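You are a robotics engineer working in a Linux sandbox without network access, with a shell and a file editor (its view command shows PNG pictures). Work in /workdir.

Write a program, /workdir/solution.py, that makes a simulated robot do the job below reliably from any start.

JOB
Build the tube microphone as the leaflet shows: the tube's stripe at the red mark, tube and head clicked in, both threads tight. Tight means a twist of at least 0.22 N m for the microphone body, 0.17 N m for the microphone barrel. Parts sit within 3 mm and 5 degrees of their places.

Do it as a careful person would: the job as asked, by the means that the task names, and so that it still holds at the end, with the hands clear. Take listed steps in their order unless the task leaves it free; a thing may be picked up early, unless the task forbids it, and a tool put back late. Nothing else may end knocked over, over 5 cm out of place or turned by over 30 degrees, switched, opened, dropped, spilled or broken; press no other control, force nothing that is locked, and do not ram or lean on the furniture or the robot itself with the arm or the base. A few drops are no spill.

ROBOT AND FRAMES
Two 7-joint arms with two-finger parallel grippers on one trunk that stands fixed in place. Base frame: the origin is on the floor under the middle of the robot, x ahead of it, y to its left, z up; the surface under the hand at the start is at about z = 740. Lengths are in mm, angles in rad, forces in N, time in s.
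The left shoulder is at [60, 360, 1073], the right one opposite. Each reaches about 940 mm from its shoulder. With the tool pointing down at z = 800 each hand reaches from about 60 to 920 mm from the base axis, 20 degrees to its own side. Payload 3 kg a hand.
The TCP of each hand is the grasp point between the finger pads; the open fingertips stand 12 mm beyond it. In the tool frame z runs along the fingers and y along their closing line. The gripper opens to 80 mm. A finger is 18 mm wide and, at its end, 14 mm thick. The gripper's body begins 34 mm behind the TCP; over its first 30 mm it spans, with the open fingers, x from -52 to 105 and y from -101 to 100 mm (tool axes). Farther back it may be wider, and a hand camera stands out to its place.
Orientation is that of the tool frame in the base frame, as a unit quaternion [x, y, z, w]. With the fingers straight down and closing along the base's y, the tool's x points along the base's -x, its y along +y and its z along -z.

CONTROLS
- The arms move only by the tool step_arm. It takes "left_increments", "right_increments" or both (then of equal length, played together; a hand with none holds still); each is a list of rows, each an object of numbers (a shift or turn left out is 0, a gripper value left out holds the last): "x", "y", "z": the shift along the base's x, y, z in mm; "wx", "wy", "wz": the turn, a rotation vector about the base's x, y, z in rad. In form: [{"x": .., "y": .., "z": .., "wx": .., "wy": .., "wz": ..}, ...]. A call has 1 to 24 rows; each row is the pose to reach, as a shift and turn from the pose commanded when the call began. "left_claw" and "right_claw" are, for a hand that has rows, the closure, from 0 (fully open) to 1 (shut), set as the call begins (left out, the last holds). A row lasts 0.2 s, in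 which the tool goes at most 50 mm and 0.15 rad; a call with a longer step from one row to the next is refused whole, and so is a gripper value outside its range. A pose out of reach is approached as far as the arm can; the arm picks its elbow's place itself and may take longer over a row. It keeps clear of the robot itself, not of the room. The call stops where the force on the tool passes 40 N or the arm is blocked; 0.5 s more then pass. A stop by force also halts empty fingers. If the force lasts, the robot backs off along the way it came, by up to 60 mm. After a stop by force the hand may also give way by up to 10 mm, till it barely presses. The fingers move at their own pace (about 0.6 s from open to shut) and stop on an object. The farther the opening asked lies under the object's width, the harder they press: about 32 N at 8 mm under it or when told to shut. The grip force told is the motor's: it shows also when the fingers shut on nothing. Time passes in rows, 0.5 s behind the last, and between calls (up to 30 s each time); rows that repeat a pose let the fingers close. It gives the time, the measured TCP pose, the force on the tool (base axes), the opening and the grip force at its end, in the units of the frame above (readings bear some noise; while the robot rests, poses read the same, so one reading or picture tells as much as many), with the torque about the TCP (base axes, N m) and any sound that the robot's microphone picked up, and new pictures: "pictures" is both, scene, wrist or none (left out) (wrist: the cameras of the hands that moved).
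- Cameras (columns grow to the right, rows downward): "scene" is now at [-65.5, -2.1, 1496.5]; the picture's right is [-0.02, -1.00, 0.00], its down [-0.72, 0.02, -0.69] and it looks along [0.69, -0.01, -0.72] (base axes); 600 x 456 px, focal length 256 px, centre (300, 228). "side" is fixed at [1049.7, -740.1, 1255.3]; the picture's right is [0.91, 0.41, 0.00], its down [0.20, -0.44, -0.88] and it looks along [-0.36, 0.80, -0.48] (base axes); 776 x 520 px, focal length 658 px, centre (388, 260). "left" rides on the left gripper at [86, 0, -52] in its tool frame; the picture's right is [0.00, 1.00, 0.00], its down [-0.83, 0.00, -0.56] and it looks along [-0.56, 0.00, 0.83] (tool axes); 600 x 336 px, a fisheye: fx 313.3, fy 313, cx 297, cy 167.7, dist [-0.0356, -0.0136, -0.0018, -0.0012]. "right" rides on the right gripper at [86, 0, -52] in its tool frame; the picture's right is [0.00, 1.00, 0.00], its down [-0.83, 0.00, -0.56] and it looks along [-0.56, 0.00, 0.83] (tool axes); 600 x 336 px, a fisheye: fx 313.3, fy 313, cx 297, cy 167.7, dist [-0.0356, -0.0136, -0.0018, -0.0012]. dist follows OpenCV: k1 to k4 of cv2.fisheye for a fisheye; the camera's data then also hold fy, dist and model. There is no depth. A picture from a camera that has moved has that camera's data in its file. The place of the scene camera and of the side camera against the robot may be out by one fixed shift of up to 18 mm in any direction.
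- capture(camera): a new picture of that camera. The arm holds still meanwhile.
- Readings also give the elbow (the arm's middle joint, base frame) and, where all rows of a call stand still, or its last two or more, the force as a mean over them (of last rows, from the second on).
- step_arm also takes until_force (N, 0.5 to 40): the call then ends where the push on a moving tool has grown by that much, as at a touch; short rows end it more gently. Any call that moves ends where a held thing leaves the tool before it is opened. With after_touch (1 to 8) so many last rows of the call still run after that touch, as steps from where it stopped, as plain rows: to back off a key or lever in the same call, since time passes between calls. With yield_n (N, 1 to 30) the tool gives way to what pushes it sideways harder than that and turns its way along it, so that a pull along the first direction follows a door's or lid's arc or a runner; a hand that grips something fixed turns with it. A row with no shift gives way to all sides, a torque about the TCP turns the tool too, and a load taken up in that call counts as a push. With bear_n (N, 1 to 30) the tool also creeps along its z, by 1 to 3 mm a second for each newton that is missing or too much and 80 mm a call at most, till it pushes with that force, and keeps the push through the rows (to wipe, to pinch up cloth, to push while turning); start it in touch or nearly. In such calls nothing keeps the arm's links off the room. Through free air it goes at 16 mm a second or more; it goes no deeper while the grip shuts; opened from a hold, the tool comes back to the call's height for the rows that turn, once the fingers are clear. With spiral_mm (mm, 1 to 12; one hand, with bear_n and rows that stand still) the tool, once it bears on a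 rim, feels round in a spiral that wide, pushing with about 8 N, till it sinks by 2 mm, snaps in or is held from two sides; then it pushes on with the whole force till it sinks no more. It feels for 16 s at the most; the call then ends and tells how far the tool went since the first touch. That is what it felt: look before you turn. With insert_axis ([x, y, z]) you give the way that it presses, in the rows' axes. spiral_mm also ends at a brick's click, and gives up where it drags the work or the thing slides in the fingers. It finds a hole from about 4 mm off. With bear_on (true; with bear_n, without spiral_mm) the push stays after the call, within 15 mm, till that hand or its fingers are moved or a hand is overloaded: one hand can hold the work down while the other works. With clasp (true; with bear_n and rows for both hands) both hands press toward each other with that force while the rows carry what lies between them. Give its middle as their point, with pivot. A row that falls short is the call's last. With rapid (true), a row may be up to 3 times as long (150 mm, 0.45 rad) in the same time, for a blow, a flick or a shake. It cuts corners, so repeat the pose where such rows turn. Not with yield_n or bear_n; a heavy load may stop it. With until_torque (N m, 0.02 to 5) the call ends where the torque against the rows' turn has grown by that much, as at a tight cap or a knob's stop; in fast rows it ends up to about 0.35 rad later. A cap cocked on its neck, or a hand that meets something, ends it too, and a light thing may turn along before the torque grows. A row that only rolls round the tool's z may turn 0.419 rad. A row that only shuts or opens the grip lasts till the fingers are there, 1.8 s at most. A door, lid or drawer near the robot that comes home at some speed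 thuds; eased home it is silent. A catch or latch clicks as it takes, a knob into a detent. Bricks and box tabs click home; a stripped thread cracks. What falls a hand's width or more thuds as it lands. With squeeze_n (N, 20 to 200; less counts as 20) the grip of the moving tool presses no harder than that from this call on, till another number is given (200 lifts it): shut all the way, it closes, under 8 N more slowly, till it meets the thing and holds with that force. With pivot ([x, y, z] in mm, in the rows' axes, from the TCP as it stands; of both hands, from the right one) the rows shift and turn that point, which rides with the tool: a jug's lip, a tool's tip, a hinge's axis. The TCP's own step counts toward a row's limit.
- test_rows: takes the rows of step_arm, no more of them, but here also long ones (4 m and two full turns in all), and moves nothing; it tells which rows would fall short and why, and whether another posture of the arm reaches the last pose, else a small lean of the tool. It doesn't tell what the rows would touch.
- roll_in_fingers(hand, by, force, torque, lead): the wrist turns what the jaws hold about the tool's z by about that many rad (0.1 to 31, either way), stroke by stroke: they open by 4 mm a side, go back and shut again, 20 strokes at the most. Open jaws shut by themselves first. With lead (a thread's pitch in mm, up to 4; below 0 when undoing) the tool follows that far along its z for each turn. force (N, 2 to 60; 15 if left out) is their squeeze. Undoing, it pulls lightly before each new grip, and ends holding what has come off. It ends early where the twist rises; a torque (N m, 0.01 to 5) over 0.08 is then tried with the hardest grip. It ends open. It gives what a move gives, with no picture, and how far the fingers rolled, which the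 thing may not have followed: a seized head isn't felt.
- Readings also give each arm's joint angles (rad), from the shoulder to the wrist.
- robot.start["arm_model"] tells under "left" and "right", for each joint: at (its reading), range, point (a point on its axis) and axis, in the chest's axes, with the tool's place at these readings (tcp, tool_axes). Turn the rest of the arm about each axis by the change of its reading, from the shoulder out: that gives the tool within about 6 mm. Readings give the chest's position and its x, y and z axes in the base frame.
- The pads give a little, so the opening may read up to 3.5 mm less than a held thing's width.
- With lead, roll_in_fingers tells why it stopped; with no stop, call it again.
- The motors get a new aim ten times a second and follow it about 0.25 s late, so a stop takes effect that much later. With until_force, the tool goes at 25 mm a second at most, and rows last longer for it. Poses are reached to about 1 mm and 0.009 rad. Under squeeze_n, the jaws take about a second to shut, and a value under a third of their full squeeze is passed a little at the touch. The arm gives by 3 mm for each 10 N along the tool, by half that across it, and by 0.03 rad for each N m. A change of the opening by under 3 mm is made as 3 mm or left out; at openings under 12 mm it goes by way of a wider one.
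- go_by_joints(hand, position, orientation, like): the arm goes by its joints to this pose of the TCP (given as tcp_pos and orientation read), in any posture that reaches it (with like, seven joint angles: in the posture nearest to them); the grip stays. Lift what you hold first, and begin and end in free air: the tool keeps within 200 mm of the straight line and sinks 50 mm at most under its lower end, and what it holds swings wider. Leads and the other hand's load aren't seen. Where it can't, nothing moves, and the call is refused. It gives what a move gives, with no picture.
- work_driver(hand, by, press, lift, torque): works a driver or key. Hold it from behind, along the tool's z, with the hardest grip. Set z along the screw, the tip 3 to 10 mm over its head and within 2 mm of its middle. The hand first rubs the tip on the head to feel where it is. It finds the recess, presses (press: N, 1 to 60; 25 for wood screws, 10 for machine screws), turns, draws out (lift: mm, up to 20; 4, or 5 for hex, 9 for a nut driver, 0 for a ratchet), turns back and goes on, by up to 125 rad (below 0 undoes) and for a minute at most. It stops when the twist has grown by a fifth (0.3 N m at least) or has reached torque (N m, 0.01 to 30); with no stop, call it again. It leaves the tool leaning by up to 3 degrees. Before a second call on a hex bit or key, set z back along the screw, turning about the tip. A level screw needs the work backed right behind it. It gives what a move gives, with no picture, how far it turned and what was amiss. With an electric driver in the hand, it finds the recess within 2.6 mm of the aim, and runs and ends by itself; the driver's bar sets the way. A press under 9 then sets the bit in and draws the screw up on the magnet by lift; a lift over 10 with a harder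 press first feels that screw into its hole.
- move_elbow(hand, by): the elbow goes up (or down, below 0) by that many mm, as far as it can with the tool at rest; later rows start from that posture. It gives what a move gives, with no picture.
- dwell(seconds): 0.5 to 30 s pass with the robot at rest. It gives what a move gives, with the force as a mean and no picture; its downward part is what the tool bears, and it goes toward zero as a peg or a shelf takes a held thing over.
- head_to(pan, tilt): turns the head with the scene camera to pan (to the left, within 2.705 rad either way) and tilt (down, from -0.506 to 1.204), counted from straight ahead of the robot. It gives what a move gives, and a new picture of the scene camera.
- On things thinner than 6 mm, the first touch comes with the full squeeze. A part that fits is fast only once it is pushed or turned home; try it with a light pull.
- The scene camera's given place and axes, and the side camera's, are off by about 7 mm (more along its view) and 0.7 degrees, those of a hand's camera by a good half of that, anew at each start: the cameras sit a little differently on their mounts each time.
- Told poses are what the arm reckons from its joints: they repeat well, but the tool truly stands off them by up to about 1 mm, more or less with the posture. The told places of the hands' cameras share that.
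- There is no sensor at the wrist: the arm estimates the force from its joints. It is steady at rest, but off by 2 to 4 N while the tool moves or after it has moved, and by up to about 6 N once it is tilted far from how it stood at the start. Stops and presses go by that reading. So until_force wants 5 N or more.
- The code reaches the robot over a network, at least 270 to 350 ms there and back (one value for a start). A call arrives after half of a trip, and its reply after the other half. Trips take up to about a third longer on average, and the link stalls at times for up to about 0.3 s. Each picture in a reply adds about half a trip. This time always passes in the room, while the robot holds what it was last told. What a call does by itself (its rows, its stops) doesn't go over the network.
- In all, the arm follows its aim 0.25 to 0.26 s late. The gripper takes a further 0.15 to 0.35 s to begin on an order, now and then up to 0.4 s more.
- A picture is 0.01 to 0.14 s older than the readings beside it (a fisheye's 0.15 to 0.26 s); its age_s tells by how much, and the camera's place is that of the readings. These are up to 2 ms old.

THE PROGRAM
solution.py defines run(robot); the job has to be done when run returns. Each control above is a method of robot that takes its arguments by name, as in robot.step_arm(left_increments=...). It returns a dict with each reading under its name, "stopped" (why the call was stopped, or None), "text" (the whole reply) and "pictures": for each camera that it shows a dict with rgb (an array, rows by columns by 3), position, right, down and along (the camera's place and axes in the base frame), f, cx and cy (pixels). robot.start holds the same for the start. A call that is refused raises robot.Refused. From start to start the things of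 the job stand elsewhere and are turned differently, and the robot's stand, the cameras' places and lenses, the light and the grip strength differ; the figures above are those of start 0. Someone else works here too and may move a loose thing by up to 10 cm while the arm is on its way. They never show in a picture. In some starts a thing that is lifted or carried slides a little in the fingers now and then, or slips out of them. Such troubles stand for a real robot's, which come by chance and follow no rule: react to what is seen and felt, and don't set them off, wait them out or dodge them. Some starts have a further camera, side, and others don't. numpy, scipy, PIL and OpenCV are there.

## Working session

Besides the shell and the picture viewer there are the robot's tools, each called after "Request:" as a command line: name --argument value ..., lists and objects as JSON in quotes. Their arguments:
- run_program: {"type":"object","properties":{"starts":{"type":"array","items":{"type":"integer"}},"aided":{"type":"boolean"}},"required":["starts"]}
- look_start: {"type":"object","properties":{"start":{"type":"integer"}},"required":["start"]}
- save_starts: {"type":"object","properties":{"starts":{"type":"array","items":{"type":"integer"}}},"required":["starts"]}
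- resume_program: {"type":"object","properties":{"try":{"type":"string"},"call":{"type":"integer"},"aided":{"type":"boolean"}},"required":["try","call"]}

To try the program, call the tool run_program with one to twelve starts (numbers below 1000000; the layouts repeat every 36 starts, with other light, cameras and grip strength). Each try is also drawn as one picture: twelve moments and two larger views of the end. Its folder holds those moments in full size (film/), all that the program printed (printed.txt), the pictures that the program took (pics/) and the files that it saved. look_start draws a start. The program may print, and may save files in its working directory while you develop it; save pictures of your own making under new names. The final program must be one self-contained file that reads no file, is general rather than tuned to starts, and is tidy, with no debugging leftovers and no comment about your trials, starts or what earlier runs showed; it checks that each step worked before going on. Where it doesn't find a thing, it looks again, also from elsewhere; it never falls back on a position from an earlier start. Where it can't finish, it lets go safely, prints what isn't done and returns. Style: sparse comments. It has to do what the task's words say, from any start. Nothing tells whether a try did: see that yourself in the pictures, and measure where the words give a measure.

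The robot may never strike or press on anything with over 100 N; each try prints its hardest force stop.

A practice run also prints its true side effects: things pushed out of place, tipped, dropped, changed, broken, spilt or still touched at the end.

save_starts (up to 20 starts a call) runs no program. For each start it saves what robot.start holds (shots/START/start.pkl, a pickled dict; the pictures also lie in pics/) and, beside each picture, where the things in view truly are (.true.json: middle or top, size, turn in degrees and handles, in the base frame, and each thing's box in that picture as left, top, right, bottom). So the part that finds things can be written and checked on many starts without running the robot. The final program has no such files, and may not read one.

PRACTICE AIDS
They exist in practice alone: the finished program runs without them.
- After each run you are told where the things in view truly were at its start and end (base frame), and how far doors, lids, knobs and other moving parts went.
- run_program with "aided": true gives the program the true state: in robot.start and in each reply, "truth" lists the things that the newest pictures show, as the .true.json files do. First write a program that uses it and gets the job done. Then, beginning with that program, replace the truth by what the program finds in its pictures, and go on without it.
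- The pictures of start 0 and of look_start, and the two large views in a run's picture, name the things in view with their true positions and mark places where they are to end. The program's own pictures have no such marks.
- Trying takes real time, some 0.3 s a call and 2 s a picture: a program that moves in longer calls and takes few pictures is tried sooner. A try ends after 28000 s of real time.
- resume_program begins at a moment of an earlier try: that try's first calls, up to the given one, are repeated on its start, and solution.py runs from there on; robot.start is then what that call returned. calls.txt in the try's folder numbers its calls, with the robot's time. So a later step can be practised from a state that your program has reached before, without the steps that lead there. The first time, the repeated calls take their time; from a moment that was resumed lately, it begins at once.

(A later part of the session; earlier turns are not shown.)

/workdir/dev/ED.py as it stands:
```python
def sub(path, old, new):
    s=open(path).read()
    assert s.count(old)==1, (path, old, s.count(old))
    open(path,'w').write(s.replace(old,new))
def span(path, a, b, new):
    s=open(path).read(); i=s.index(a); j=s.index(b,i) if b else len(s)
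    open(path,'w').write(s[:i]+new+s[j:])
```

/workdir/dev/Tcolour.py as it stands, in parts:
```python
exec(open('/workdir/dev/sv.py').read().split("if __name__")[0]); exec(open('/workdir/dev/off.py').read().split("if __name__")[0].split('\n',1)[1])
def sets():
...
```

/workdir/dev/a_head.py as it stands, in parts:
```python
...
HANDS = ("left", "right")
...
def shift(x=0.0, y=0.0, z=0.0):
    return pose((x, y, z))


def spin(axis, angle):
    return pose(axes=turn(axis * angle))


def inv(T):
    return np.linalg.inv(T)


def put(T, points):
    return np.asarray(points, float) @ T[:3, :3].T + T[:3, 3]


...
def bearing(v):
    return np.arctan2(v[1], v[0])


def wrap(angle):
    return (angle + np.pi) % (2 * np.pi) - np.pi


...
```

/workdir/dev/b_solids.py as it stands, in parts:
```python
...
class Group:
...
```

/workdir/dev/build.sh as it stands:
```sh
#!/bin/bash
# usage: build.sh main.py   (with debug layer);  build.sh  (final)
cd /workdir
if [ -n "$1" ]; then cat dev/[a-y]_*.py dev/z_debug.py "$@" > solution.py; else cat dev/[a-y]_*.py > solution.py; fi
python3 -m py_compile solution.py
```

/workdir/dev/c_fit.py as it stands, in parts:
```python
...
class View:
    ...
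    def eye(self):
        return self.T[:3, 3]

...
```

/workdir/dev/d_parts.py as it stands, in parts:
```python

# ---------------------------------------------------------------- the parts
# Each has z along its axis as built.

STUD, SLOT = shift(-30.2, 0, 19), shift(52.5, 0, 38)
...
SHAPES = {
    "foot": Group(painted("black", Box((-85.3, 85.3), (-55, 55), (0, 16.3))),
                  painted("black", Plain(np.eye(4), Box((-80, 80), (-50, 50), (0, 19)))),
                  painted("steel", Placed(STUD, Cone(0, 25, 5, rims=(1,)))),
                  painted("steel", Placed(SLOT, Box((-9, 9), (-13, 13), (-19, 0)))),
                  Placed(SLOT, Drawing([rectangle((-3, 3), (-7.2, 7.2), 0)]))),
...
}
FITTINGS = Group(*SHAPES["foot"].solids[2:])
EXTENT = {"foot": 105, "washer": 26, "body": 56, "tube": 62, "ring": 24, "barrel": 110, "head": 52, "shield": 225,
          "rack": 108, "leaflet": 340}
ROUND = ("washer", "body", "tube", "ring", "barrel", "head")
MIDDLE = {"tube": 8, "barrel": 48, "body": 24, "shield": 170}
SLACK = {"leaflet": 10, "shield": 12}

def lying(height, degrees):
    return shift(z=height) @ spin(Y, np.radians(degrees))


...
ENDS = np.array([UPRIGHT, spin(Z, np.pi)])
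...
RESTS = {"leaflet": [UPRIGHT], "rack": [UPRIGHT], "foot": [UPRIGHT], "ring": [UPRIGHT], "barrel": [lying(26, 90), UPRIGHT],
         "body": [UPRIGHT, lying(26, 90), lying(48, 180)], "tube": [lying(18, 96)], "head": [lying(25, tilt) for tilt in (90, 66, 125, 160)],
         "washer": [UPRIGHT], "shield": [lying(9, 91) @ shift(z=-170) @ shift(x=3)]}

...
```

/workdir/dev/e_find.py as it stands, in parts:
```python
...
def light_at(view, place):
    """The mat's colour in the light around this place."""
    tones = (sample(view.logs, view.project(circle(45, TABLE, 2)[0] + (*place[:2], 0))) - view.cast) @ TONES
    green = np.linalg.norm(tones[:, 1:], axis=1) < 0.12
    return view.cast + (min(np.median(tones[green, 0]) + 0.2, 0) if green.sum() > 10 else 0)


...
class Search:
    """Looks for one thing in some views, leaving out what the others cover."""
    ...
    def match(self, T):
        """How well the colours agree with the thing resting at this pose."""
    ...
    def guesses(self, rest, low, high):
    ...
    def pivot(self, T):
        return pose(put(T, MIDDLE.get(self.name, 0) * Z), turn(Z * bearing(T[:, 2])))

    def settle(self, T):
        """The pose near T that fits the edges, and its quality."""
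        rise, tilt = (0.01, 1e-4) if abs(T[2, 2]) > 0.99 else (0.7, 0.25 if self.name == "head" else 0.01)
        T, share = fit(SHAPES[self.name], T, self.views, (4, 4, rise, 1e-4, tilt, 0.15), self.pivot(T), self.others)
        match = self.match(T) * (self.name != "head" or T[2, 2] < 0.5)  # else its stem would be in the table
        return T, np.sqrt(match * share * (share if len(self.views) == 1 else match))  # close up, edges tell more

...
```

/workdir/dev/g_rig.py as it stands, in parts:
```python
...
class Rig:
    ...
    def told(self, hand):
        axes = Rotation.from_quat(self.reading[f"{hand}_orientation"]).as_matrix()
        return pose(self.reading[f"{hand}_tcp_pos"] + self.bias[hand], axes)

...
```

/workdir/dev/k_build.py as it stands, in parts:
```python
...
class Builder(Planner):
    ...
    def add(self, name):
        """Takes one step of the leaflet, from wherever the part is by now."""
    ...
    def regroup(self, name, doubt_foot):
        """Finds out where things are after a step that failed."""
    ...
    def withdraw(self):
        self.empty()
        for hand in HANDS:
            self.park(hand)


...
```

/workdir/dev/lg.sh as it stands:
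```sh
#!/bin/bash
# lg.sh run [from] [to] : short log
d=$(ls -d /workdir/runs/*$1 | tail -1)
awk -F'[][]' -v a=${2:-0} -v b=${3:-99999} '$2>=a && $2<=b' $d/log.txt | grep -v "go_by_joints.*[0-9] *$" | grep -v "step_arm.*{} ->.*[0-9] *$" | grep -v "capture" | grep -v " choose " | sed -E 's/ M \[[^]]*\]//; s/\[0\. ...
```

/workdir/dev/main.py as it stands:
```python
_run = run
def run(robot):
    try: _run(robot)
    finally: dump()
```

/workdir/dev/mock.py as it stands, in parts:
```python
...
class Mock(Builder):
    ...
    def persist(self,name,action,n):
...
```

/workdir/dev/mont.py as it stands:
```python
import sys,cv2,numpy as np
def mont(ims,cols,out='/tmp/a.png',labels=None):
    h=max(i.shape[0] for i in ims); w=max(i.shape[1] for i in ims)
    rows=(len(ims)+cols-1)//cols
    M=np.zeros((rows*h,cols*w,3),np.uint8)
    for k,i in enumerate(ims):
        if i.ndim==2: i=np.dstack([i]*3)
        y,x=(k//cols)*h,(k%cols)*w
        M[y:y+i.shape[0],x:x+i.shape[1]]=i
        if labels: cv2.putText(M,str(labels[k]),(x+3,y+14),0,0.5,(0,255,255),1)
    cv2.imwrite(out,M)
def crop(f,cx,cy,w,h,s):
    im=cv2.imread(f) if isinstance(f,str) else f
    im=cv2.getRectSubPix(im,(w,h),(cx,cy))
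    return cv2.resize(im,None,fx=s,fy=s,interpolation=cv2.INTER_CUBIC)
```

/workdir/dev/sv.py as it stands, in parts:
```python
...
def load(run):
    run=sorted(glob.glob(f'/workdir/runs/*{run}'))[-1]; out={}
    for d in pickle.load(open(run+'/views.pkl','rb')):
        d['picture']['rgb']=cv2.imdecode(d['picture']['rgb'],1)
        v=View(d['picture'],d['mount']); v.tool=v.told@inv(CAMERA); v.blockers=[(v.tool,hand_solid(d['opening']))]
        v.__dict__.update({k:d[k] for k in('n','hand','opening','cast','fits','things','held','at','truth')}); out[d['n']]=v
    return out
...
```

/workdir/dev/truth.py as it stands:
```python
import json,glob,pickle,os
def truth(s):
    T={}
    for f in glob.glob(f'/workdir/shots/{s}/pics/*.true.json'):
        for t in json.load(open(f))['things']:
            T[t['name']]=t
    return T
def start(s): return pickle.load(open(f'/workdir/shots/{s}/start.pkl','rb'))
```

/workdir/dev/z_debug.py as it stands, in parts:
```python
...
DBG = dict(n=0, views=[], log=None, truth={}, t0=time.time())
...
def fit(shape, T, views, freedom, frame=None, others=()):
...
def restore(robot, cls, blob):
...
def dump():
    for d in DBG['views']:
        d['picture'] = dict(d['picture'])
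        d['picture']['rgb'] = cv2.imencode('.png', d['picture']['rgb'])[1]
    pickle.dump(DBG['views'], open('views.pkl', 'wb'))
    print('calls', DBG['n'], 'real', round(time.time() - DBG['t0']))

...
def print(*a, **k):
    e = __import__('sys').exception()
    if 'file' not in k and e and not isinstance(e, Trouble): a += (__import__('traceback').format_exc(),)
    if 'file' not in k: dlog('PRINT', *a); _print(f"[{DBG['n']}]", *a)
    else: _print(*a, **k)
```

View /workdir/runs/041_start259/film.png

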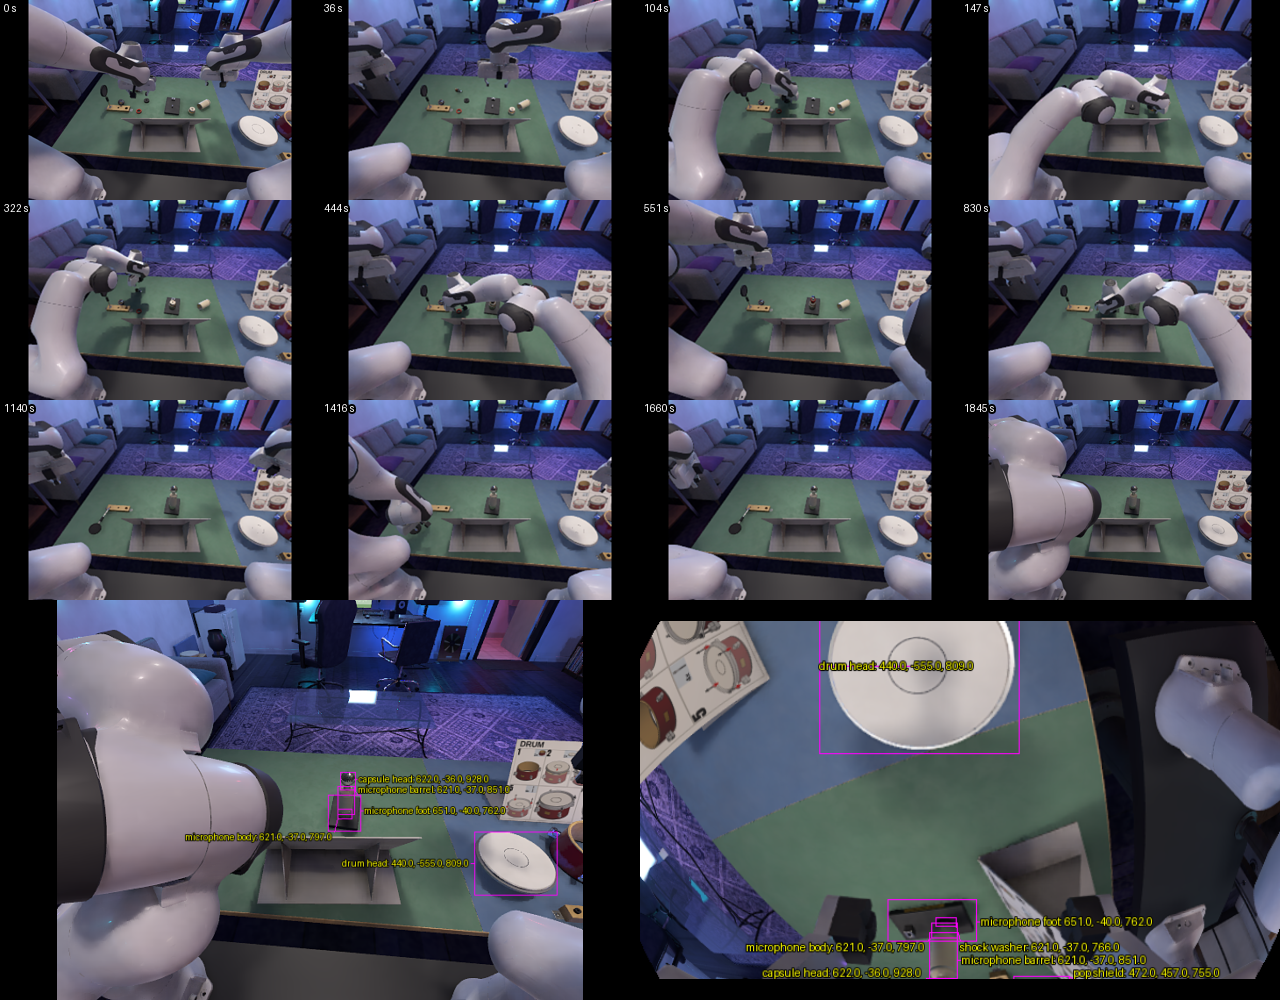

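```bash
cd /workdir/dev; cat sv.py; grep -n "capture" ../runs/041_start259/log.txt | awk -F'[][]' '$2>=460 && $2<=500 {print $2}' | tr '\n' ' '; python3 - <<'E'
import pickle
v=pickle.load(open('/workdir/runs/041_start259/views.pkl','rb'))
print([d['truth'].get('pop shield') for d in v if d['n']==491])
E
```

```text
"""sv.py run_dir n1 n2 ... : show logged views with fits. n:x0,y0,x1,y1 crops"""
exec(open('/workdir/dev/dv.py').read())
def load(run):
    run=sorted(glob.glob(f'/workdir/runs/*{run}'))[-1]; out={}
    for d in pickle.load(open(run+'/views.pkl','rb')):
        d['picture']['rgb']=cv2.imdecode(d['picture']['rgb'],1)
        v=View(d['picture'],d['mount']); v.tool=v.told@inv(CAMERA); v.blockers=[(v.tool,hand_solid(d['opening']))]
        v.__dict__.update({k:d[k] for k in('n','hand','opening','cast','fits','things','held','at','truth')}); out[d['n']]=v
    return out
def show(v,box=None,s=1,fits=True,gamma=0.7):
    im=(255*(v.picture['rgb'][...,::-1]/255)**gamma).astype('uint8')
    x0,y0,x1,y1=box or (0,0,*v.size)
    im=cv2.resize(im[y0:y1,x0:x1],None,fx=s,fy=s,interpolation=cv2.INTER_CUBIC)
    last={}
    for f in v.fits if fits else ():
        k=f[0],f[4]
        if f[4]!='settle' or k not in last or f[2]>last[k][2]: last[k]=f
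    for i,f in enumerate(last.values()):
        for u in f[3]: cv2.circle(im,tuple(int(k) for k in ((u-(x0,y0)+.5)*s-.5)*16),10,[(0,255,255),(255,0,255),(255,255,0)][i%3],-1,cv2.LINE_AA,4)
    return im
if __name__=='__main__':
    os.system('rm -f /tmp/a.png')
    ims=[];lab=[];box=None;s=1;cols=2;fits=True
    for a in sys.argv[1:]:
        if a.startswith('r'): V=load('start'+a[1:] if '_' not in a else a[1:])
        elif a.startswith('b'): box=tuple(map(int,a[1:].split(','))) if a[1:] else None
        elif a.startswith('s'): s=float(a[1:])
        elif a.startswith('c'): cols=int(a[1:])
        elif a=='n': fits=not fits
        else: ims.append(show(V[int(a)],box,s,fits)); lab.append(a)
    mont(ims,cols,labels=lab)
463 467 470 472 476 479 482 485 491 494 498 [{'name': 'pop shield', 'centre': [472.0, 457.0, 755.0], 'size': [18.0, 80.0, 220.0], 'yaw': -3.0, 'tilt': 95, 'foot_top_z': [735.0, 774.0]}]
```

```bash
cd /workdir/dev; python3 sv.py r041_start259 c2 n 463 467 470 472 491 494
```

```text
(no output)
```

View /tmp/a.png

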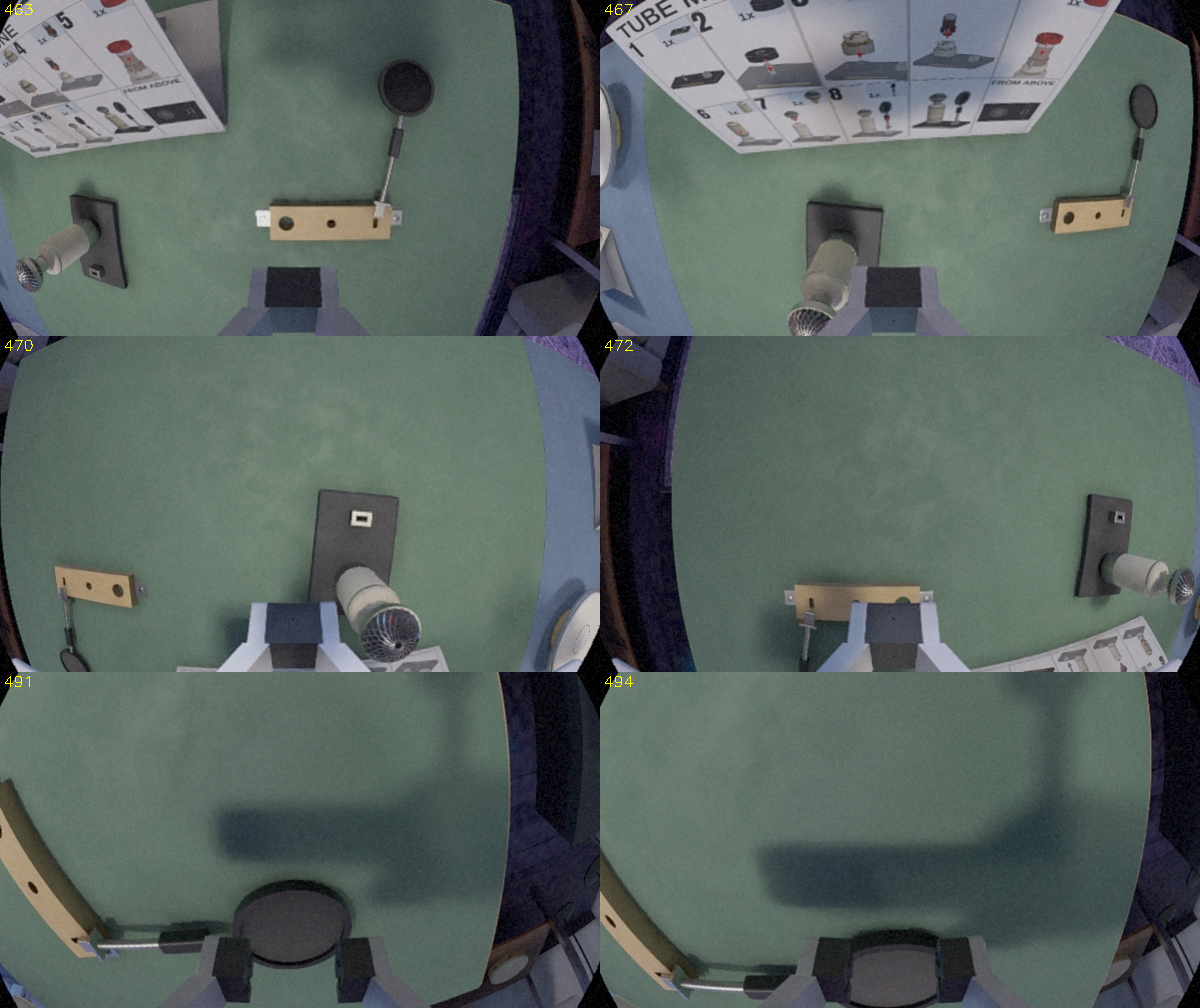

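```bash
cd /workdir/dev; cat dv.py | head -30; cat > Tsh.py <<'E'
exec(open('/workdir/dev/sv.py').read().split("if __name__")[0])
V=load('041_start259'); views=[V[n] for n in (463,467,470,472,476,479,482,485)]
th=V[491].things; others=[(T,SHAPES[n]) for n,T in th.items() if n!='shield']
S=Search('shield',views,others); T0=th['shield']
for rest in RESTS['shield']:
    for sc,T in S.guesses(rest,(280,-680),(1020,680)): print('guess',round(sc,2),put(T,170*Z).round(),np.degrees(bearing(T[:,2])).round())
for sw in np.radians(np.arange(0,360,15)):
    T,q=S.settle(S.pivot(T0)@spin(Z,sw)@inv(S.pivot(T0))@T0)
    print(round(np.degrees(wrap(bearing(T0[:,2])+sw))),'->',put(T,170*Z).round(),np.degrees(bearing(T[:,2])).round(),np.degrees(np.arccos(T[2,2])).round(),round(q,2),round(S.match(T),2))
E
python3 Tsh.py
```

```text
import sys,glob,pickle,json,os
sys.path.insert(0,'/workdir/dev')
from mont import *
from truth import truth,start
for _f in sorted(glob.glob('/workdir/dev/[a-y]_*.py')): exec(compile(open(_f).read(),_f,'exec'))
np.set_printoptions(precision=2,suppress=True,linewidth=170)
def draw(v,things,s=3,box=None,gamma=0.6,others=()):
    im=(255*(v.picture['rgb'][...,::-1]/255)**gamma).astype('uint8')
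    uvs=[v.project(put(T,visible_outline(v,sh,T,others)[0])) for T,sh in things]
    if box is None: x0,y0,x1,y1=0,0,*v.size
    elif isinstance(box,int):
        c=v.project(things[0][0][:3,3]) if not len(uvs[0]) else (uvs[0].min(0)+uvs[0].max(0))/2
        x0=int(np.clip(c[0]-box/2,0,v.size[0]-box)); y0=int(np.clip(c[1]-box/2,0,v.size[1]-box)); x1,y1=x0+box,y0+box
    else: x0,y0,x1,y1=box
    im=cv2.resize(im[y0:y1,x0:x1],None,fx=s,fy=s,interpolation=cv2.INTER_CUBIC)
    for uv in uvs:
        for u in uv: cv2.circle(im,tuple(int(k) for k in ((u-(x0,y0)+.5)*s-.5)*16),12,(0,255,255),-1,cv2.LINE_AA,4)
    return im
from scipy.optimize import minimize
d2r=np.radians
def survey_views(start_no):
    f=sorted(glob.glob(f'/workdir/runs/*start{start_no}/survey.pkl'))[-1]
    V={'left':[],'right':[],'scene':[]}
    for h,p,o in pickle.load(open(f,'rb')):
        v=View(p); v.hand=h
        if h!='scene': v.tool=v.told@inv(CAMERA); v.blockers=[(v.tool,hand_solid(o))]; v.opening=o
        V[h].append(v)
    return V
def tpose(t,dyaw=0): return shift(t['centre'][0],t['centre'][1],740)@spin(Z,d2r(t['yaw']+dyaw))
def edge_score(shape,T,views,w=0.6):
guess 0.67 [412. 460. 746.] 112.0
guess 0.67 [400. 456. 746.] 68.0
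guess 0.67 [404. 488. 746.] -113.0
guess 0.66 [396. 480. 746.] -38.0
71 -> [398. 463. 747.] 71.0 91.0 0.47 0.67
86 -> [400. 463. 747.] 83.0 91.0 0.48 0.69
101 -> [403. 463. 747.] 98.0 91.0 0.48 0.74
116 -> [405. 464. 747.] 113.0 91.0 0.45 0.7
131 -> [407. 465. 747.] 128.0 91.0 0.43 0.7
146 -> [405. 468. 746.] 168.0 91.0 0.41 0.63
161 -> [409. 467. 747.] 171.0 91.0 0.4 0.59
176 -> [411. 469. 747.] 170.0 91.0 0.44 0.62
-169 -> [406. 467. 747.] 170.0 91.0 0.42 0.6
-154 -> [403. 463. 747.] 176.0 91.0 0.39 0.64
-139 -> [406. 474. 747.] -138.0 91.0 0.33 0.67
-124 -> [404. 474. 747.] -120.0 91.0 0.33 0.68
-109 -> [403. 475. 747.] -104.0 91.0 0.32 0.62
-94 -> [402. 475. 747.] -89.0 91.0 0.35 0.69
-79 -> [399. 477. 747.] -74.0 91.0 0.36 0.68
-64 -> [397. 477. 747.] -59.0 91.0 0.36 0.65
-49 -> [395. 477. 747.] -43.0 91.0 0.41 0.69
-34 -> [393. 475. 747.] -22.0 91.0 0.43 0.65
-19 -> [392. 474. 747.] -14.0 91.0 0.45 0.64
-4 -> [392. 471. 747.] 5.0 91.0 0.49 0.69
11 -> [392. 471. 747.] 10.0 91.0 0.45 0.63
26 -> [392. 469. 747.] 19.0 91.0 0.49 0.68
41 -> [394. 466. 747.] 39.0 91.0 0.47 0.66
56 -> [397. 464. 747.] 61.0 91.0 0.5 0.72
```

```bash
cd /workdir/dev; python3 - <<'E'
from ED import *
sub('d_parts.py','''FITTINGS = Group(*SHAPES["foot"].solids[2:])
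''','''FITTINGS, STEM = Group(*SHAPES["foot"].solids[2:]), Group(*SHAPES["shield"].solids[1:])
''')
sub('d_parts.py','"body": 24, "shield": 170}','"body": 24, "shield": 180}')
sub('d_parts.py','[lying(9, 91) @ shift(z=-170) @ shift(x=3)]','[lying(6, 91) @ shift(z=-180)]')
span('e_find.py','    def settle(self, T):','\n\n# ------','''    def swung(self, T, count):
        swings = np.linspace(0, 2 * np.pi, count if abs(T[2, 2]) < 0.99 else 1, endpoint=False)
        return [self.pivot(T) @ spin(Z, swing) @ inv(self.pivot(T)) @ T for swing in swings]

    def settle(self, T):
        """The pose near T that fits the edges, and its quality."""
        freedom = (0.01, 1e-4, 1e-4) if abs(T[2, 2]) > 0.99 else WOBBLE.get(self.name, (0.7, 1e-4, 0.01))
        T, share = fit(SHAPES[self.name], T, self.views, (4, 4, *freedom, 0.15), self.pivot(T), self.others)
        match = self.match(T) * (self.name != "head" or T[2, 2] < 0.5)  # else its stem would be in the table
        return T, np.sqrt(match * share * (share if len(self.views) == 1 else match))  # close up, edges tell more

    def best(self, low=(280, -680), high=(1020, 680)):
        guesses = sorted((guess for rest in RESTS[self.name] for guess in self.guesses(rest, low, high)),
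                         key=lambda guess: -guess[0])
        results = [self.settle(T) for score, T in guesses[:6] if score > 0.75 * guesses[0][0]]
        for count in (12, 2):
            results += [self.settle(T) for T in self.swung(max(results, key=second)[0], count)]
        T, quality = max(results, key=second)
        if self.name == "foot":  # only the edges of its small fittings tell one end from the other
            T = max(T @ ENDS, key=lambda T: fit(FITTINGS, T, self.views, (1, 1, 0.01, 1e-4, 1e-4, 0.01), others=self.others)[1])
        if self.name == "shield":  # the hoop tells nothing of which way the stem lies
            stems = [fit(STEM, T, self.views, (3, 3, 3, 1e-4, 0.07, 0.12), self.pivot(T), self.others) for T in self.swung(T, 24)]
            return self.settle(max(stems, key=second)[0])
        return T, quality
''')
sub('d_parts.py','''SLACK = {''','''WOBBLE = {"head": (0.7, 1e-4, 0.25), "shield": (3, 0.1, 0.04)}  # rise, roll and tilt where a part lies unevenly
SLACK = {''')
E
cat > Tsh.py <<'E'
exec(open('/workdir/dev/sv.py').read().split("if __name__")[0]); import time
V=load('041_start259'); ns=sorted(V)
th=V[491].things; others=[(T,SHAPES[n]) for n,T in th.items() if n!='shield']
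P=lambda T:f"{put(T,180*Z).round()} hd {np.degrees(bearing(T[:,2])):.0f} tilt {np.degrees(np.arccos(T[2,2])):.0f} roll {np.degrees(T[2,1]):.0f} mid {put(T,110*Z).round()}"
sets=[];cur=[]
for n in ns:
    if n>461 and V[n].eye[2]>1100: cur.append(V[n])
    elif cur: sets.append(cur); cur=[]
for views in sets[:4]:
    t=time.time(); S=Search('shield',views[:8],others); T,q=S.best(); print([v.n for v in views[:8]],P(T),round(q,2),round(time.time()-t))
    print(np.array([fit(STEM,T2,S.views,(3,3,3,1e-4,.07,.12),S.pivot(T2),others)[1] for T2 in S.swung(T,24)]))
for n in (491,494,530,533,590):
    v=V[n]; v.cast=light_at(v,T[:3,3]); S=Search('shield',[v],others); T2,q=S.settle(T); print(n,P(T2),round(q,2),round(S.match(T2),2))
    T2,q=S.best(T[:2,3]-130,T[:2,3]+130); print('   best',P(T2),round(q,2))
E
python3 Tsh.py
```

```text
[463, 467, 470, 472, 476, 479, 482, 485] [402. 472. 748.] hd 168 tilt 94 roll 0 mid [470. 457. 753.] 0.57 17
[0.67 0.58 0.53 0.08 0.03 0.06 0.06 0.06 0.04 0.06 0.05 0.12 0.11 0.14 0.17 0.11 0.1  0.12 0.13 0.1  0.12 0.16 0.4  0.6 ]
[498, 501, 508, 512, 517, 519, 522, 524] [402. 472. 748.] hd 169 tilt 91 roll 1 mid [471. 459. 749.] 0.54 20
[0.53 0.52 0.38 0.07 0.02 0.02 0.06 0.09 0.06 0.06 0.08 0.1  0.13 0.11 0.15 0.07 0.07 0.09 0.13 0.11 0.09 0.15 0.37 0.53]
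[537, 539, 542, 545, 550, 553, 556, 558] [402. 472. 749.] hd 169 tilt 92 roll 1 mid [471. 458. 750.] 0.55 19
[0.55 0.48 0.45 0.16 0.03 0.05 0.07 0.08 0.09 0.08 0.06 0.11 0.1  0.13 0.15 0.11 0.09 0.1  0.09 0.11 0.1  0.2  0.35 0.49]
[597, 599, 602, 606, 611, 613, 616, 619] [402. 472. 748.] hd 169 tilt 91 roll 1 mid [471. 459. 749.] 0.57 21
[0.56 0.54 0.35 0.09 0.04 0.03 0.07 0.09 0.07 0.04 0.03 0.11 0.08 0.09 0.11 0.1  0.12 0.1  0.11 0.07 0.1  0.15 0.38 0.52]
491 [403. 472. 748.] hd 168 tilt 94 roll -1 mid [471. 457. 754.] 0.66 0.64
   best [457. 483. 748.] hd 160 tilt 88 roll 33 mid [523. 459. 746.] 0.28
494 [402. 471. 749.] hd 168 tilt 94 roll -0 mid [471. 457. 754.] 0.47 0.32
   best [475. 481. 755.] hd 177 tilt 82 roll -5 mid [544. 477. 745.] 0.19
530 [403. 472. 749.] hd 168 tilt 94 roll -1 mid [471. 457. 754.] 0.57 0.5
   best [440. 466. 743.] hd 169 tilt 92 roll -15 mid [509. 453. 746.] 0.17
533 [402. 470. 750.] hd 169 tilt 94 roll 0 mid [471. 457. 755.] 0.33 0.19
   best [451. 420. 751.] hd -139 tilt 94 roll 11 mid [503. 466. 756.] 0.08
590 [403. 472. 748.] hd 168 tilt 94 roll -1 mid [471. 458. 754.] 0.64 0.65
   best [459. 465. 752.] hd 176 tilt 83 roll 21 mid [528. 460. 743.] 0.2
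```

```bash
cd /workdir; cat dev/resume.sh dev/main_r.py; ls runs/041_start259/*.pkl; sed -n 459,464p runs/041_start259/calls.txt | cut -c1-150; cat > dev/main_r.py <<'E'
def run(robot):
    job = restore(robot, Builder, BLOB); DBG['n'] = 461
    try:
        del job.things['shield']
        job.at = {h: job.told(h) for h in HANDS}
        job.regroup('shield', False)
        job.persist('shield', lambda: job.add('shield'), 4); job.withdraw()
    finally: dump()
E
dev/resume.sh dev/main_r.py runs/041_start259/cp_444_shield.pkl
```

```text
#!/bin/bash
# usage: resume.sh main.py checkpoint.pkl
cd /workdir; dev/build.sh $1; echo "BLOB='$(base64 -w0 $2)'" >> solution.py
def run(robot):
    job = restore(robot, Builder, BLOB); self = job
    def drag(grasps, handle, end, tag, lift):
        here = self.things["foot"]
        goal = end(here @ handle) @ inv(handle)
        c = self.foot_grasp(grasps, [here, here, goal]); hand = c.hand
        self.pick("foot", c)
        G = inv(self.held[hand][1]); stopped = None
        try:
            self.step(hand, moved(self.at[hand], lift * Z), 60, rest=2)
            stopped = self.step(hand, moved(goal @ G, lift * Z), 60, rest=2)
            self.step(hand, moved(self.at[hand], -lift * Z), 60)
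        except Trouble as e: print(e)
        r = self.reading; w = self.opening(hand) - self.widths[hand]
        self.held.pop(hand, None); self.things["foot"] = self.at[hand] @ inv(G)
        self.jaws(hand, c.opening); self.let_go(hand)
        try: self.sight_work(self.look(hand), pivot=handle)
        except Trouble: self.find_work()
        print(tag, lift, 'from', _P(here), 'to', _P(goal), 'got', _P(self.things["foot"]), 'dw', round(w, 1), c.grasp.width, hand, stopped)
    try:
        for lift in (3, 5):
            for s in (-1, 1):
                drag(BLOCK_GRASPS, SLOT, lambda T: T @ shift(-125) @ spin(Z, s * 0.6) @ shift(125), "turn", lift)
            for s in (1, -1):
                drag(BLOCK_GRASPS, SLOT, lambda T: T @ shift(x=50 * s), f"along", lift)
            for s in (1, -1):
                drag(BLOCK_GRASPS, SLOT, lambda T: T @ spin(Z, -s * 0.2) @ shift(50 * s, -50 * s) @ spin(Z, -s * 0.2), f"diag", lift)
    finally:
        dump()
runs/041_start259/cp_166_ring.pkl
runs/041_start259/cp_231_barrel.pkl
runs/041_start259/cp_298_head.pkl
runs/041_start259/cp_30_foot.pkl
runs/041_start259/cp_30_washer.pkl
runs/041_start259/cp_444_shield.pkl
runs/041_start259/cp_55_body.pkl
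runs/041_start259/cp_97_tube.pkl
runs/041_start259/views.pkl
459 1076.2 s step_arm
460 1077.9 s step_arm
461 1079.7 s go_by_joints
462 1081.7 s go_by_joints
463 1082.2 s capture
464 1084.7 s go_by_joints
```

Request:
resume_program --try "041_start259" --call 461 --aided true

```text
start 259: the program ran to its end; ended at 1243 s after 74 calls; force stops 0; side effects: none; picture: runs/042_start259/film.png
truly, at the start (base frame, mm): microphone foot middle [654.0, -41.0, 762.0], turned -5.0 degrees; shock washer middle [695.0, 171.0, 747.0], turned -116.0 degrees; tube damper ring middle [578.0, 211.0, 746.0], turned 127.0 degrees; pop shield middle [590.0, 432.0, 852.0], turned 90.0 degrees; microphone body middle [598.0, -182.0, 764.0], turned -84.0 degrees; microphone tube middle [803.0, 258.0, 756.0], turned -50.0 degrees; microphone barrel middle [675.0, -285.0, 766.0], turned 127.0 degrees; capsule head middle [636.0, 360.0, 769.0], turned -1.0 degrees; leaflet middle [382.0, 10.0, 873.0], turned 94.0 degrees; drum head middle [440.0, -555.0, 809.0], turned -90.0 degrees
truly, at the end (base frame, mm): microphone foot middle [651.0, -40.0, 762.0], turned -6.0 degrees; shock washer middle [621.0, -37.0, 766.0], turned -133.0 degrees; tube damper ring middle [621.0, -37.0, 844.0], turned 81.0 degrees; pop shield middle [703.0, -45.0, 871.0], turned -6.0 degrees; microphone body middle [621.0, -37.0, 797.0], turned 21.0 degrees; microphone tube middle [621.0, -37.0, 843.0], turned 21.0 degrees; microphone barrel middle [621.0, -37.0, 851.0], turned -98.0 degrees; capsule head middle [622.0, -36.0, 928.0], turned 29.0 degrees; drum head middle [440.0, -555.0, 809.0], turned -90.0 degrees
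[535] calls 535 real 989
```

```bash
cd /workdir/dev; W=230 ./lg.sh 041_start254 140 215; echo ======; for s in 258 260 262 265; do grep -n -B3 -A2 "passed\|passes\|40 N" ../runs/041_start$s/log.txt | cut -c1-260 | sed -E 's/ +/ /g' | head -8; echo; done
```

```text
[142] best tube q 0.32 [676.19 111.92 758.37] hd 88 tilt 96
[142] best tube q 0.32 [676.42 128.73 758.8 ] hd -91 tilt 96
[142] spot tube True [676.05 112.19 757.91] hd 88 tilt 96
[146] t404 step_arm left [ -0.1 -2.64 -24.86 0. 0. 0. ] {'until_force': 12} -> [677.6 119.8 757.5] F [0.1 1.4 0.9] w 49.0 0.0 
[147] t406 step_arm left {'left_claw': 0.74} -> [677.5 119.8 757.6] F [0.3 1.4 0.8] w 31.5 36.7 
[153] t419 step_arm right {'right_claw': 0.46} -> [ 399.9 -520.1 1130.1] F [-0.8 1.5 -0.4] w 42.6 0.1 
[154] fit tube check_load 0.44 at [689.27 27.37 841.15] moved [-5.91 -0.05 -5.65] [-0. -0. -0.]
[154] check_load left tube at [5.65 0.05 2.09] z [-1. 0. -0.] TRUE tube [691.0, 5.0, 819.0] yaw -62.0 tilt 111 z [788.0, 850.0]
[157] fit tube held_in 0.33 at [692.35 26.04 838.28] moved [1.09 3.08 2.97] [ 0. 0.58 -0. ]
[159] fit tube held_in 0.48 at [690.24 25.08 836.27] moved [1.82 0.96 5.06] [-0. 2.72 0. ]
[162] t431 step_arm right [ -0.06 18.5 -16.81 0. 0. 0. ] {'until_force': 12} -> [690.5 -3. 861.4] F [-1.5 -0.1 -0.1] w 42.6 0.0 
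[163] t433 step_arm right {'right_claw': 0.81} -> [690.6 -3.3 861.5] F [-1.2 -0.1 0.4] w 14.6 0.1 
[164] t435 step_arm right {'right_claw': 0.47} -> [690.6 -3.3 861.5] F [-1.2 -0.2 0.4] w 42.6 0.0 
[165] PRINT Trouble with the tube: the fingers didn't get hold of the tube.
[169] fit tube check_load 0.34 at [ 642.3 -176.6 836.48] moved [-2.71 0.03 -2.42] [ 0. -0. 0.]
[169] check_load left tube at [5.65 0.05 2.09] z [-1. 0. -0.] TRUE tube [633.0, -196.0, 810.0] yaw -90.0 tilt 111 z [779.0, 841.0]
[172] fit tube held_in 0.45 at [ 639.94 -178.19 828.03] moved [ 1.49 -1.25 5.35] [ 0. 2.27 -0. ]
[174] fit tube held_in 0.37 at [ 640.76 -175.55 833.67] moved [-0.58 -1.82 -0.56] [ 0. -0.11 0. ]
[177] t457 step_arm right [ 8.38 15.51 -17.73 0. 0. 0. ] {'until_force': 12} -> [ 628.4 -198.2 861.3] F [-1.6 0.2 0.4] w 42.6 0.2 
[178] t458 step_arm right {'right_claw': 0.81} -> [ 628.4 -198.2 861.3] F [-1.6 0.3 0.4] w 14.6 0.1 
[179] t460 step_arm right {'right_claw': 0.47} -> [ 628.4 -198.2 861.3] F [-1.5 0.3 0.5] w 42.6 0.0 
[180] PRINT Trouble with the tube: the fingers didn't get hold of the tube.
[183] fit tube check_load 0.34 at [ 642.27 -176.61 836.7 ] moved [-3.03 0.02 -2.27] [ 0. -0. 0.]
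[183] check_load left tube at [5.65 0.05 2.09] z [-1. 0. -0.] TRUE tube [633.0, -196.0, 810.0] yaw -90.0 tilt 112 z [779.0, 842.0]
[188] t476 step_arm left [ 0.24 -0.54 -68.18 0. 0. 0. ] {'until_force': 6} -> [680.4 88.4 800.8] F [-1. 1. 0.6] w 31.5 36.7 stopped in row 6 (left hand): felt; 
[189] t478 step_arm left [ 0.04 -0.74 -51.68 0. 0. 0. ] {'until_force': 18} -> [681.1 87.9 799.9] F [-0.2 1.2 -0.3] w 31.4 36.7 stopped in row 5 (left hand): felt; 
[190] t480 step_arm left {'left_claw': 0.41} -> [680.1 88.1 800. ] F [0.1 1. 0.1] w 47.3 0.1 
[191] put_down left 
[192] t483 step_arm left {'left_claw': 0.39} -> [680. 81.5 859.8] F [-0.4 1.3 -1.3] w 47.3 0.0 
[194] best tube q 0.43 [678.01 137.52 757.88] hd -89 tilt 97
[194] spot tube True [678.01 137.52 757.88] hd -89 tilt 97
[195] t490 step_arm left {'left_claw': 0.39} -> [680. 73.4 836.2] F [-0.3 1. -0.2] w 47.3 0.1 
[197] best tube q 0.35 [677.5 137.33 758.28] hd -88 tilt 96
[197] spot tube True [677.6 136.78 758.01] hd -88 tilt 97
[200] best tube q 0.25 [678.1 120.08 758.25] hd 90 tilt 96
[200] best tube q 0.31 [677.4 137.41 757.98] hd -87 tilt 96
[200] spot tube True [677.49 136.78 758.12] hd -87 tilt 97
[204] t510 step_arm left [ -0.06 2.88 -24.83 0. 0. 0. ] {'until_force': 12} -> [678.5 128.3 757.5] F [0.6 0.4 1.2] w 47.3 0.1 
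[205] t512 step_arm left {'left_claw': 0.74} -> [678.5 128.3 757.6] F [0.7 0.4 1. ] w 31.4 37.4 
[211] fit tube check_load 0.46 at [ 675.17 -172.83 832.31] moved [ 1.97 0.08 -1.93] [-0. -0. 0.]
[211] check_load left tube at [ 1.93 -0.08 9.97] z [-1. -0. -0.] TRUE tube [685.0, -189.0, 847.0] yaw 103.0 tilt 45 z [808.0, 886.0]
[214] fit tube held_in 0.90 at [ 676.42 -172.95 830.49] moved [0.78 1.04 1.79] [ 0. 0.92 -0. ]
======
499-[299] height left head 7.2
500-[299] height left head 7.2
501-[300] t731 step_arm left [ 0. 0. -15.2 0. 0. 0. ] {'until_force': 24} -> [644.1 70.6 941.5] F [-3.9 1.8 17.6] M [ 0.03 0.17 -0.35] w 49.0 42.0 
502:[301] t736 step_arm left [ 0. 0. -17.3 0. 0. 0. ] {'until_force': 31} -> [644.3 70.5 939.6] F [-2.8 -0.2 3.8] M [-0.01 -0.01 -0.31] w 49.0 42.3 heard: snap stopped in row 21 (left hand): the force on the tool passed its limit at 41 N (the 
503-[302] t738 step_arm left [0. 0. 0. 0. 0. 0.] {'left_claw': 0.19} -> [645.3 70.2 938.6] F [ 0.7 -0.5 2.5] M [-0.16 0.01 -0.22] w 64.9 0.1 
504-[303] t740 step_arm left [ 0.17 0.21 60. 0. 0. 0. ] {} -> [645. 70.4 998.8] F [ 0. -0.8 -0.5] M [-0.03 0.17 -0.15] w 64.9 0.0 

494-[310] height left head 5.8
495-[310] height left head 5.8
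496-[311] t748 step_arm left [ 0. 0. -15.2 0. 0. 0. ] {'until_force': 24} -> [ 532.8 -138.4 944.3] F [-1.5 1.8 18.2] M [ 0.07 -0.07 -0.05] w 49.1 28.2 
497:[312] t753 step_arm left [ 0. 0. -17.3 0. 0. 0. ] {'until_force': 31} -> [ 533. -138.8 939.4] F [-3.8 2.7 4.3] M [ 0.07 0.05 -0.04] w 49.3 27.9 heard: snap stopped in row 22 (left hand): the force on the tool passed its limit at 42 N (t
498-[313] t755 step_arm left [0. 0. 0. 0. 0. 0.] {'left_claw': 0.19} -> [ 533.8 -139.2 938.4] F [ 0.8 -0.6 0.8] M [ 0.01 0. -0.05] w 65.3 0.0 
499-[314] t756 step_arm left [-0.32 0.38 60. 0. 0. 0. ] {} -> [ 533.7 -138.8 998.9] F [1.2 0.1 0.3] M [ 0.03 -0.02 -0.01] w 65.3 0.1 

519-[329] height right head 6.7
520-[329] height right head 6.7
521-[330] t780 step_arm right [ 0. 0. -15.2 0. 0. 0. ] {'until_force': 24} -> [690.4 -30. 943.6] F [-3. -2.9 18.7] M [-0.13 0.18 0.11] w 49.1 39.7 
522:[331] t785 step_arm right [ 0. 0. -17.3 0. 0. 0. ] {'until_force': 31} -> [691. -30.1 940. ] F [-4.6 -1.5 2.5] M [-0.03 0.19 0.09] w 49.1 40.4 heard: snap stopped in row 22 (right hand): the force on the tool passed its limit at 42 N (th
523-[332] t787 step_arm right [0. 0. 0. 0. 0. 0.] {'right_claw': 0.18} -> [690.9 -30.1 940. ] F [0.6 0.3 0.2] M [-0.01 0.12 0.08] w 65.3 0.0 
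524-[333] t788 step_arm right [ 0.17 0.3 60. 0. 0. 0. ] {} -> [691.9 -29.8 998.5] F [-0.2 1.7 -1. ] M [-0.27 0.07 0. ] w 65.3 0.1 

90-[46] t108 step_arm right [-0.76 0.55 0.1 0. -0. -0. ] {} -> [651.8 10.7 801.5] F [ 1.1 -1. -2.6] M [ 0.07 0.15 -0.04] w 41.1 35.0 
91-[47] t109 step_arm right [ 0. 0. -32. 0. 0. 0.] {'until_force': 7} -> [653. 10.4 795.5] F [ 5.5 0.7 -4.7] M [-0.06 0.05 0.03] w 41.1 34.7 stopped in row 4 (right hand): the force on the tool changed by as much as was asked; 
92-[47] height right washer 23.9
93:[48] t118 step_arm right [0. 0. 0. 0. 0. 0.] {'bear_n': 10, 'spiral_mm': 3, 'insert_axis': [0, 0, -1]} -> [652.9 10. 771. ] F [ 0. -0.3 -0.2] M [ 0.06 0.13 -0.05] w 40.5 33.4 the right tool went since the first touch: [-0.2, -0.3, -0.5] stopped in row
94-[48] height right washer -0.6
95-[49] t119 step_arm right [ 0. 0. -8. 0. 0. 0.] {'until_force': 10} -> [653.2 9.9 770.9] F [ 0.3 -1.1 -0.6] M [ 0. 0.05 -0.03] w 40.4 33.0 stopped in row 5 (right hand): the force on the tool changed by as much as was asked; 
```

```bash
cd /workdir/dev; grep -h "tube" ../runs/041_start254/log.txt | grep "best\|spot" | cut -c1-120 | head -14; echo; grep -h "tube" ../runs/040_start246/log.txt | grep "best\|spot\|PRINT" | cut -c1-120 | head -40; python3 sv.py r041_start254 c3 n s1.4 b150,60,450,336 30 139 142 194 197 200
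```

```text
[23]    best tube q 0.49 [675.42 112.82 757.53] hd 88 tilt 96
[29]    spot tube True [675.69 112.35 757.64] hd 88 tilt 96
[139]    best tube q 0.46 [675.77 112.74 757.86] hd 88 tilt 96
[139]    spot tube True [675.84 112.87 757.57] hd 88 tilt 96
[142]    best tube q 0.32 [676.19 111.92 758.37] hd 88 tilt 96
[142]    best tube q 0.32 [676.42 128.73 758.8 ] hd -91 tilt 96
[142]    spot tube True [676.05 112.19 757.91] hd 88 tilt 96
[194]    best tube q 0.43 [678.01 137.52 757.88] hd -89 tilt 97
[194]    spot tube True [678.01 137.52 757.88] hd -89 tilt 97
[197]    best tube q 0.35 [677.5  137.33 758.28] hd -88 tilt 96
[197]    spot tube True [677.6  136.78 758.01] hd -88 tilt 97
[200]    best tube q 0.25 [678.1  120.08 758.25] hd 90 tilt 96
[200]    best tube q 0.31 [677.4  137.41 757.98] hd -87 tilt 96
[200]    spot tube True [677.49 136.78 758.12] hd -87 tilt 97

[24]    best tube q 0.45 [556.27 256.21 758.08] hd 163 tilt 96
[29]    best tube q 0.45 [553.99 252.51 758.  ] hd 153 tilt 96
[29]    spot tube True [554.11 252.57 758.17] hd 153 tilt 96
[209]    best tube q 0.41 [553.75 252.35 758.18] hd 153 tilt 96
[209]    spot tube True [554.04 252.53 758.88] hd 153 tilt 96
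[260]    best tube q 0.29 [531.42 259.92 758.01] hd 83 tilt 96
[260]    spot tube True [556.69 254.14 758.89] hd 162 tilt 96
[264]    best tube q 0.37 [556.12 252.85 758.14] hd 156 tilt 96
[264]    spot tube True [555.88 253.13 758.87] hd 156 tilt 96
[267]    best tube q 0.38 [557.05 252.36 758.41] hd 155 tilt 97
[267]    spot tube True [556.72 252.53 758.87] hd 155 tilt 97
[274] PRINT Trouble with the tube: the fingers didn't get hold of the tube.
[305]    best tube q 0.38 [556.02 253.55 758.01] hd 158 tilt 96
[305]    spot tube True [555.1  253.57 759.09] hd 158 tilt 97
[310]    best tube q 0.41 [556.01 251.62 758.18] hd 155 tilt 96
[310]    spot tube True [555.8  251.91 759.22] hd 156 tilt 97
[313]    best tube q 0.37 [556.59 251.3  758.35] hd 155 tilt 96
[313]    spot tube True [556.19 251.63 759.32] hd 155 tilt 97
[320] PRINT Trouble with the tube: the fingers didn't get hold of the tube.
[355]    best tube q 0.43 [554.95 254.35 758.13] hd 160 tilt 96
[355]    spot tube True [555.19 253.27 759.55] hd 159 tilt 97
[362]    spot tube True [554.14 252.88 759.62] hd 157 tilt 97
[367]    spot tube True [554.   253.22 759.51] hd 156 tilt 97
[375]    best tube q 0.38 [555.46 251.01 758.26] hd 155 tilt 96
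[375]    spot tube True [555.07 251.3  759.5 ] hd 155 tilt 97
[378]    best tube q 0.36 [556.38 250.49 758.19] hd 155 tilt 96
[378]    spot tube True [555.87 250.93 759.57] hd 155 tilt 97
[385] PRINT Trouble with the tube: the fingers didn't get hold of the tube.
[450]    spot tube True [554.1  251.55 759.9 ] hd 153 tilt 97
[454]    best tube q 0.39 [555.68 252.32 758.2 ] hd 161 tilt 96
[454]    spot tube True [554.75 250.92 759.9 ] hd 151 tilt 97
[457]    best tube q 0.25 [558.09 252.32 757.92] hd 168 tilt 96
[457]    spot tube True [555.82 250.99 759.9 ] hd 155 tilt 98
[475]    spot tube True [771.29 210.08 757.83] hd 106 tilt 96
[478]    best tube q 0.36 [770.35 210.01 758.  ] hd 100 tilt 96
[478]    spot tube True [770.35 210.01 758.  ] hd 100 tilt 96Traceback (most recent call last):
  File "/workdir/dev/sv.py", line 30, in <module>
    else: ims.append(show(V[int(a)],box,s,fits)); lab.append(a)
                          ~^^^^^^^^
KeyError: 30
```

View /tmp/a.png

```text
The path /tmp/a.png does not exist. Please provide a valid path.
```

```bash
cd /workdir/dev; python3 sv.py r041_start254 c3 n s1.4 b150,60,450,336 29 139 142 194 r040_start246 29 209 264 267 475
```

```text
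(no output)
```

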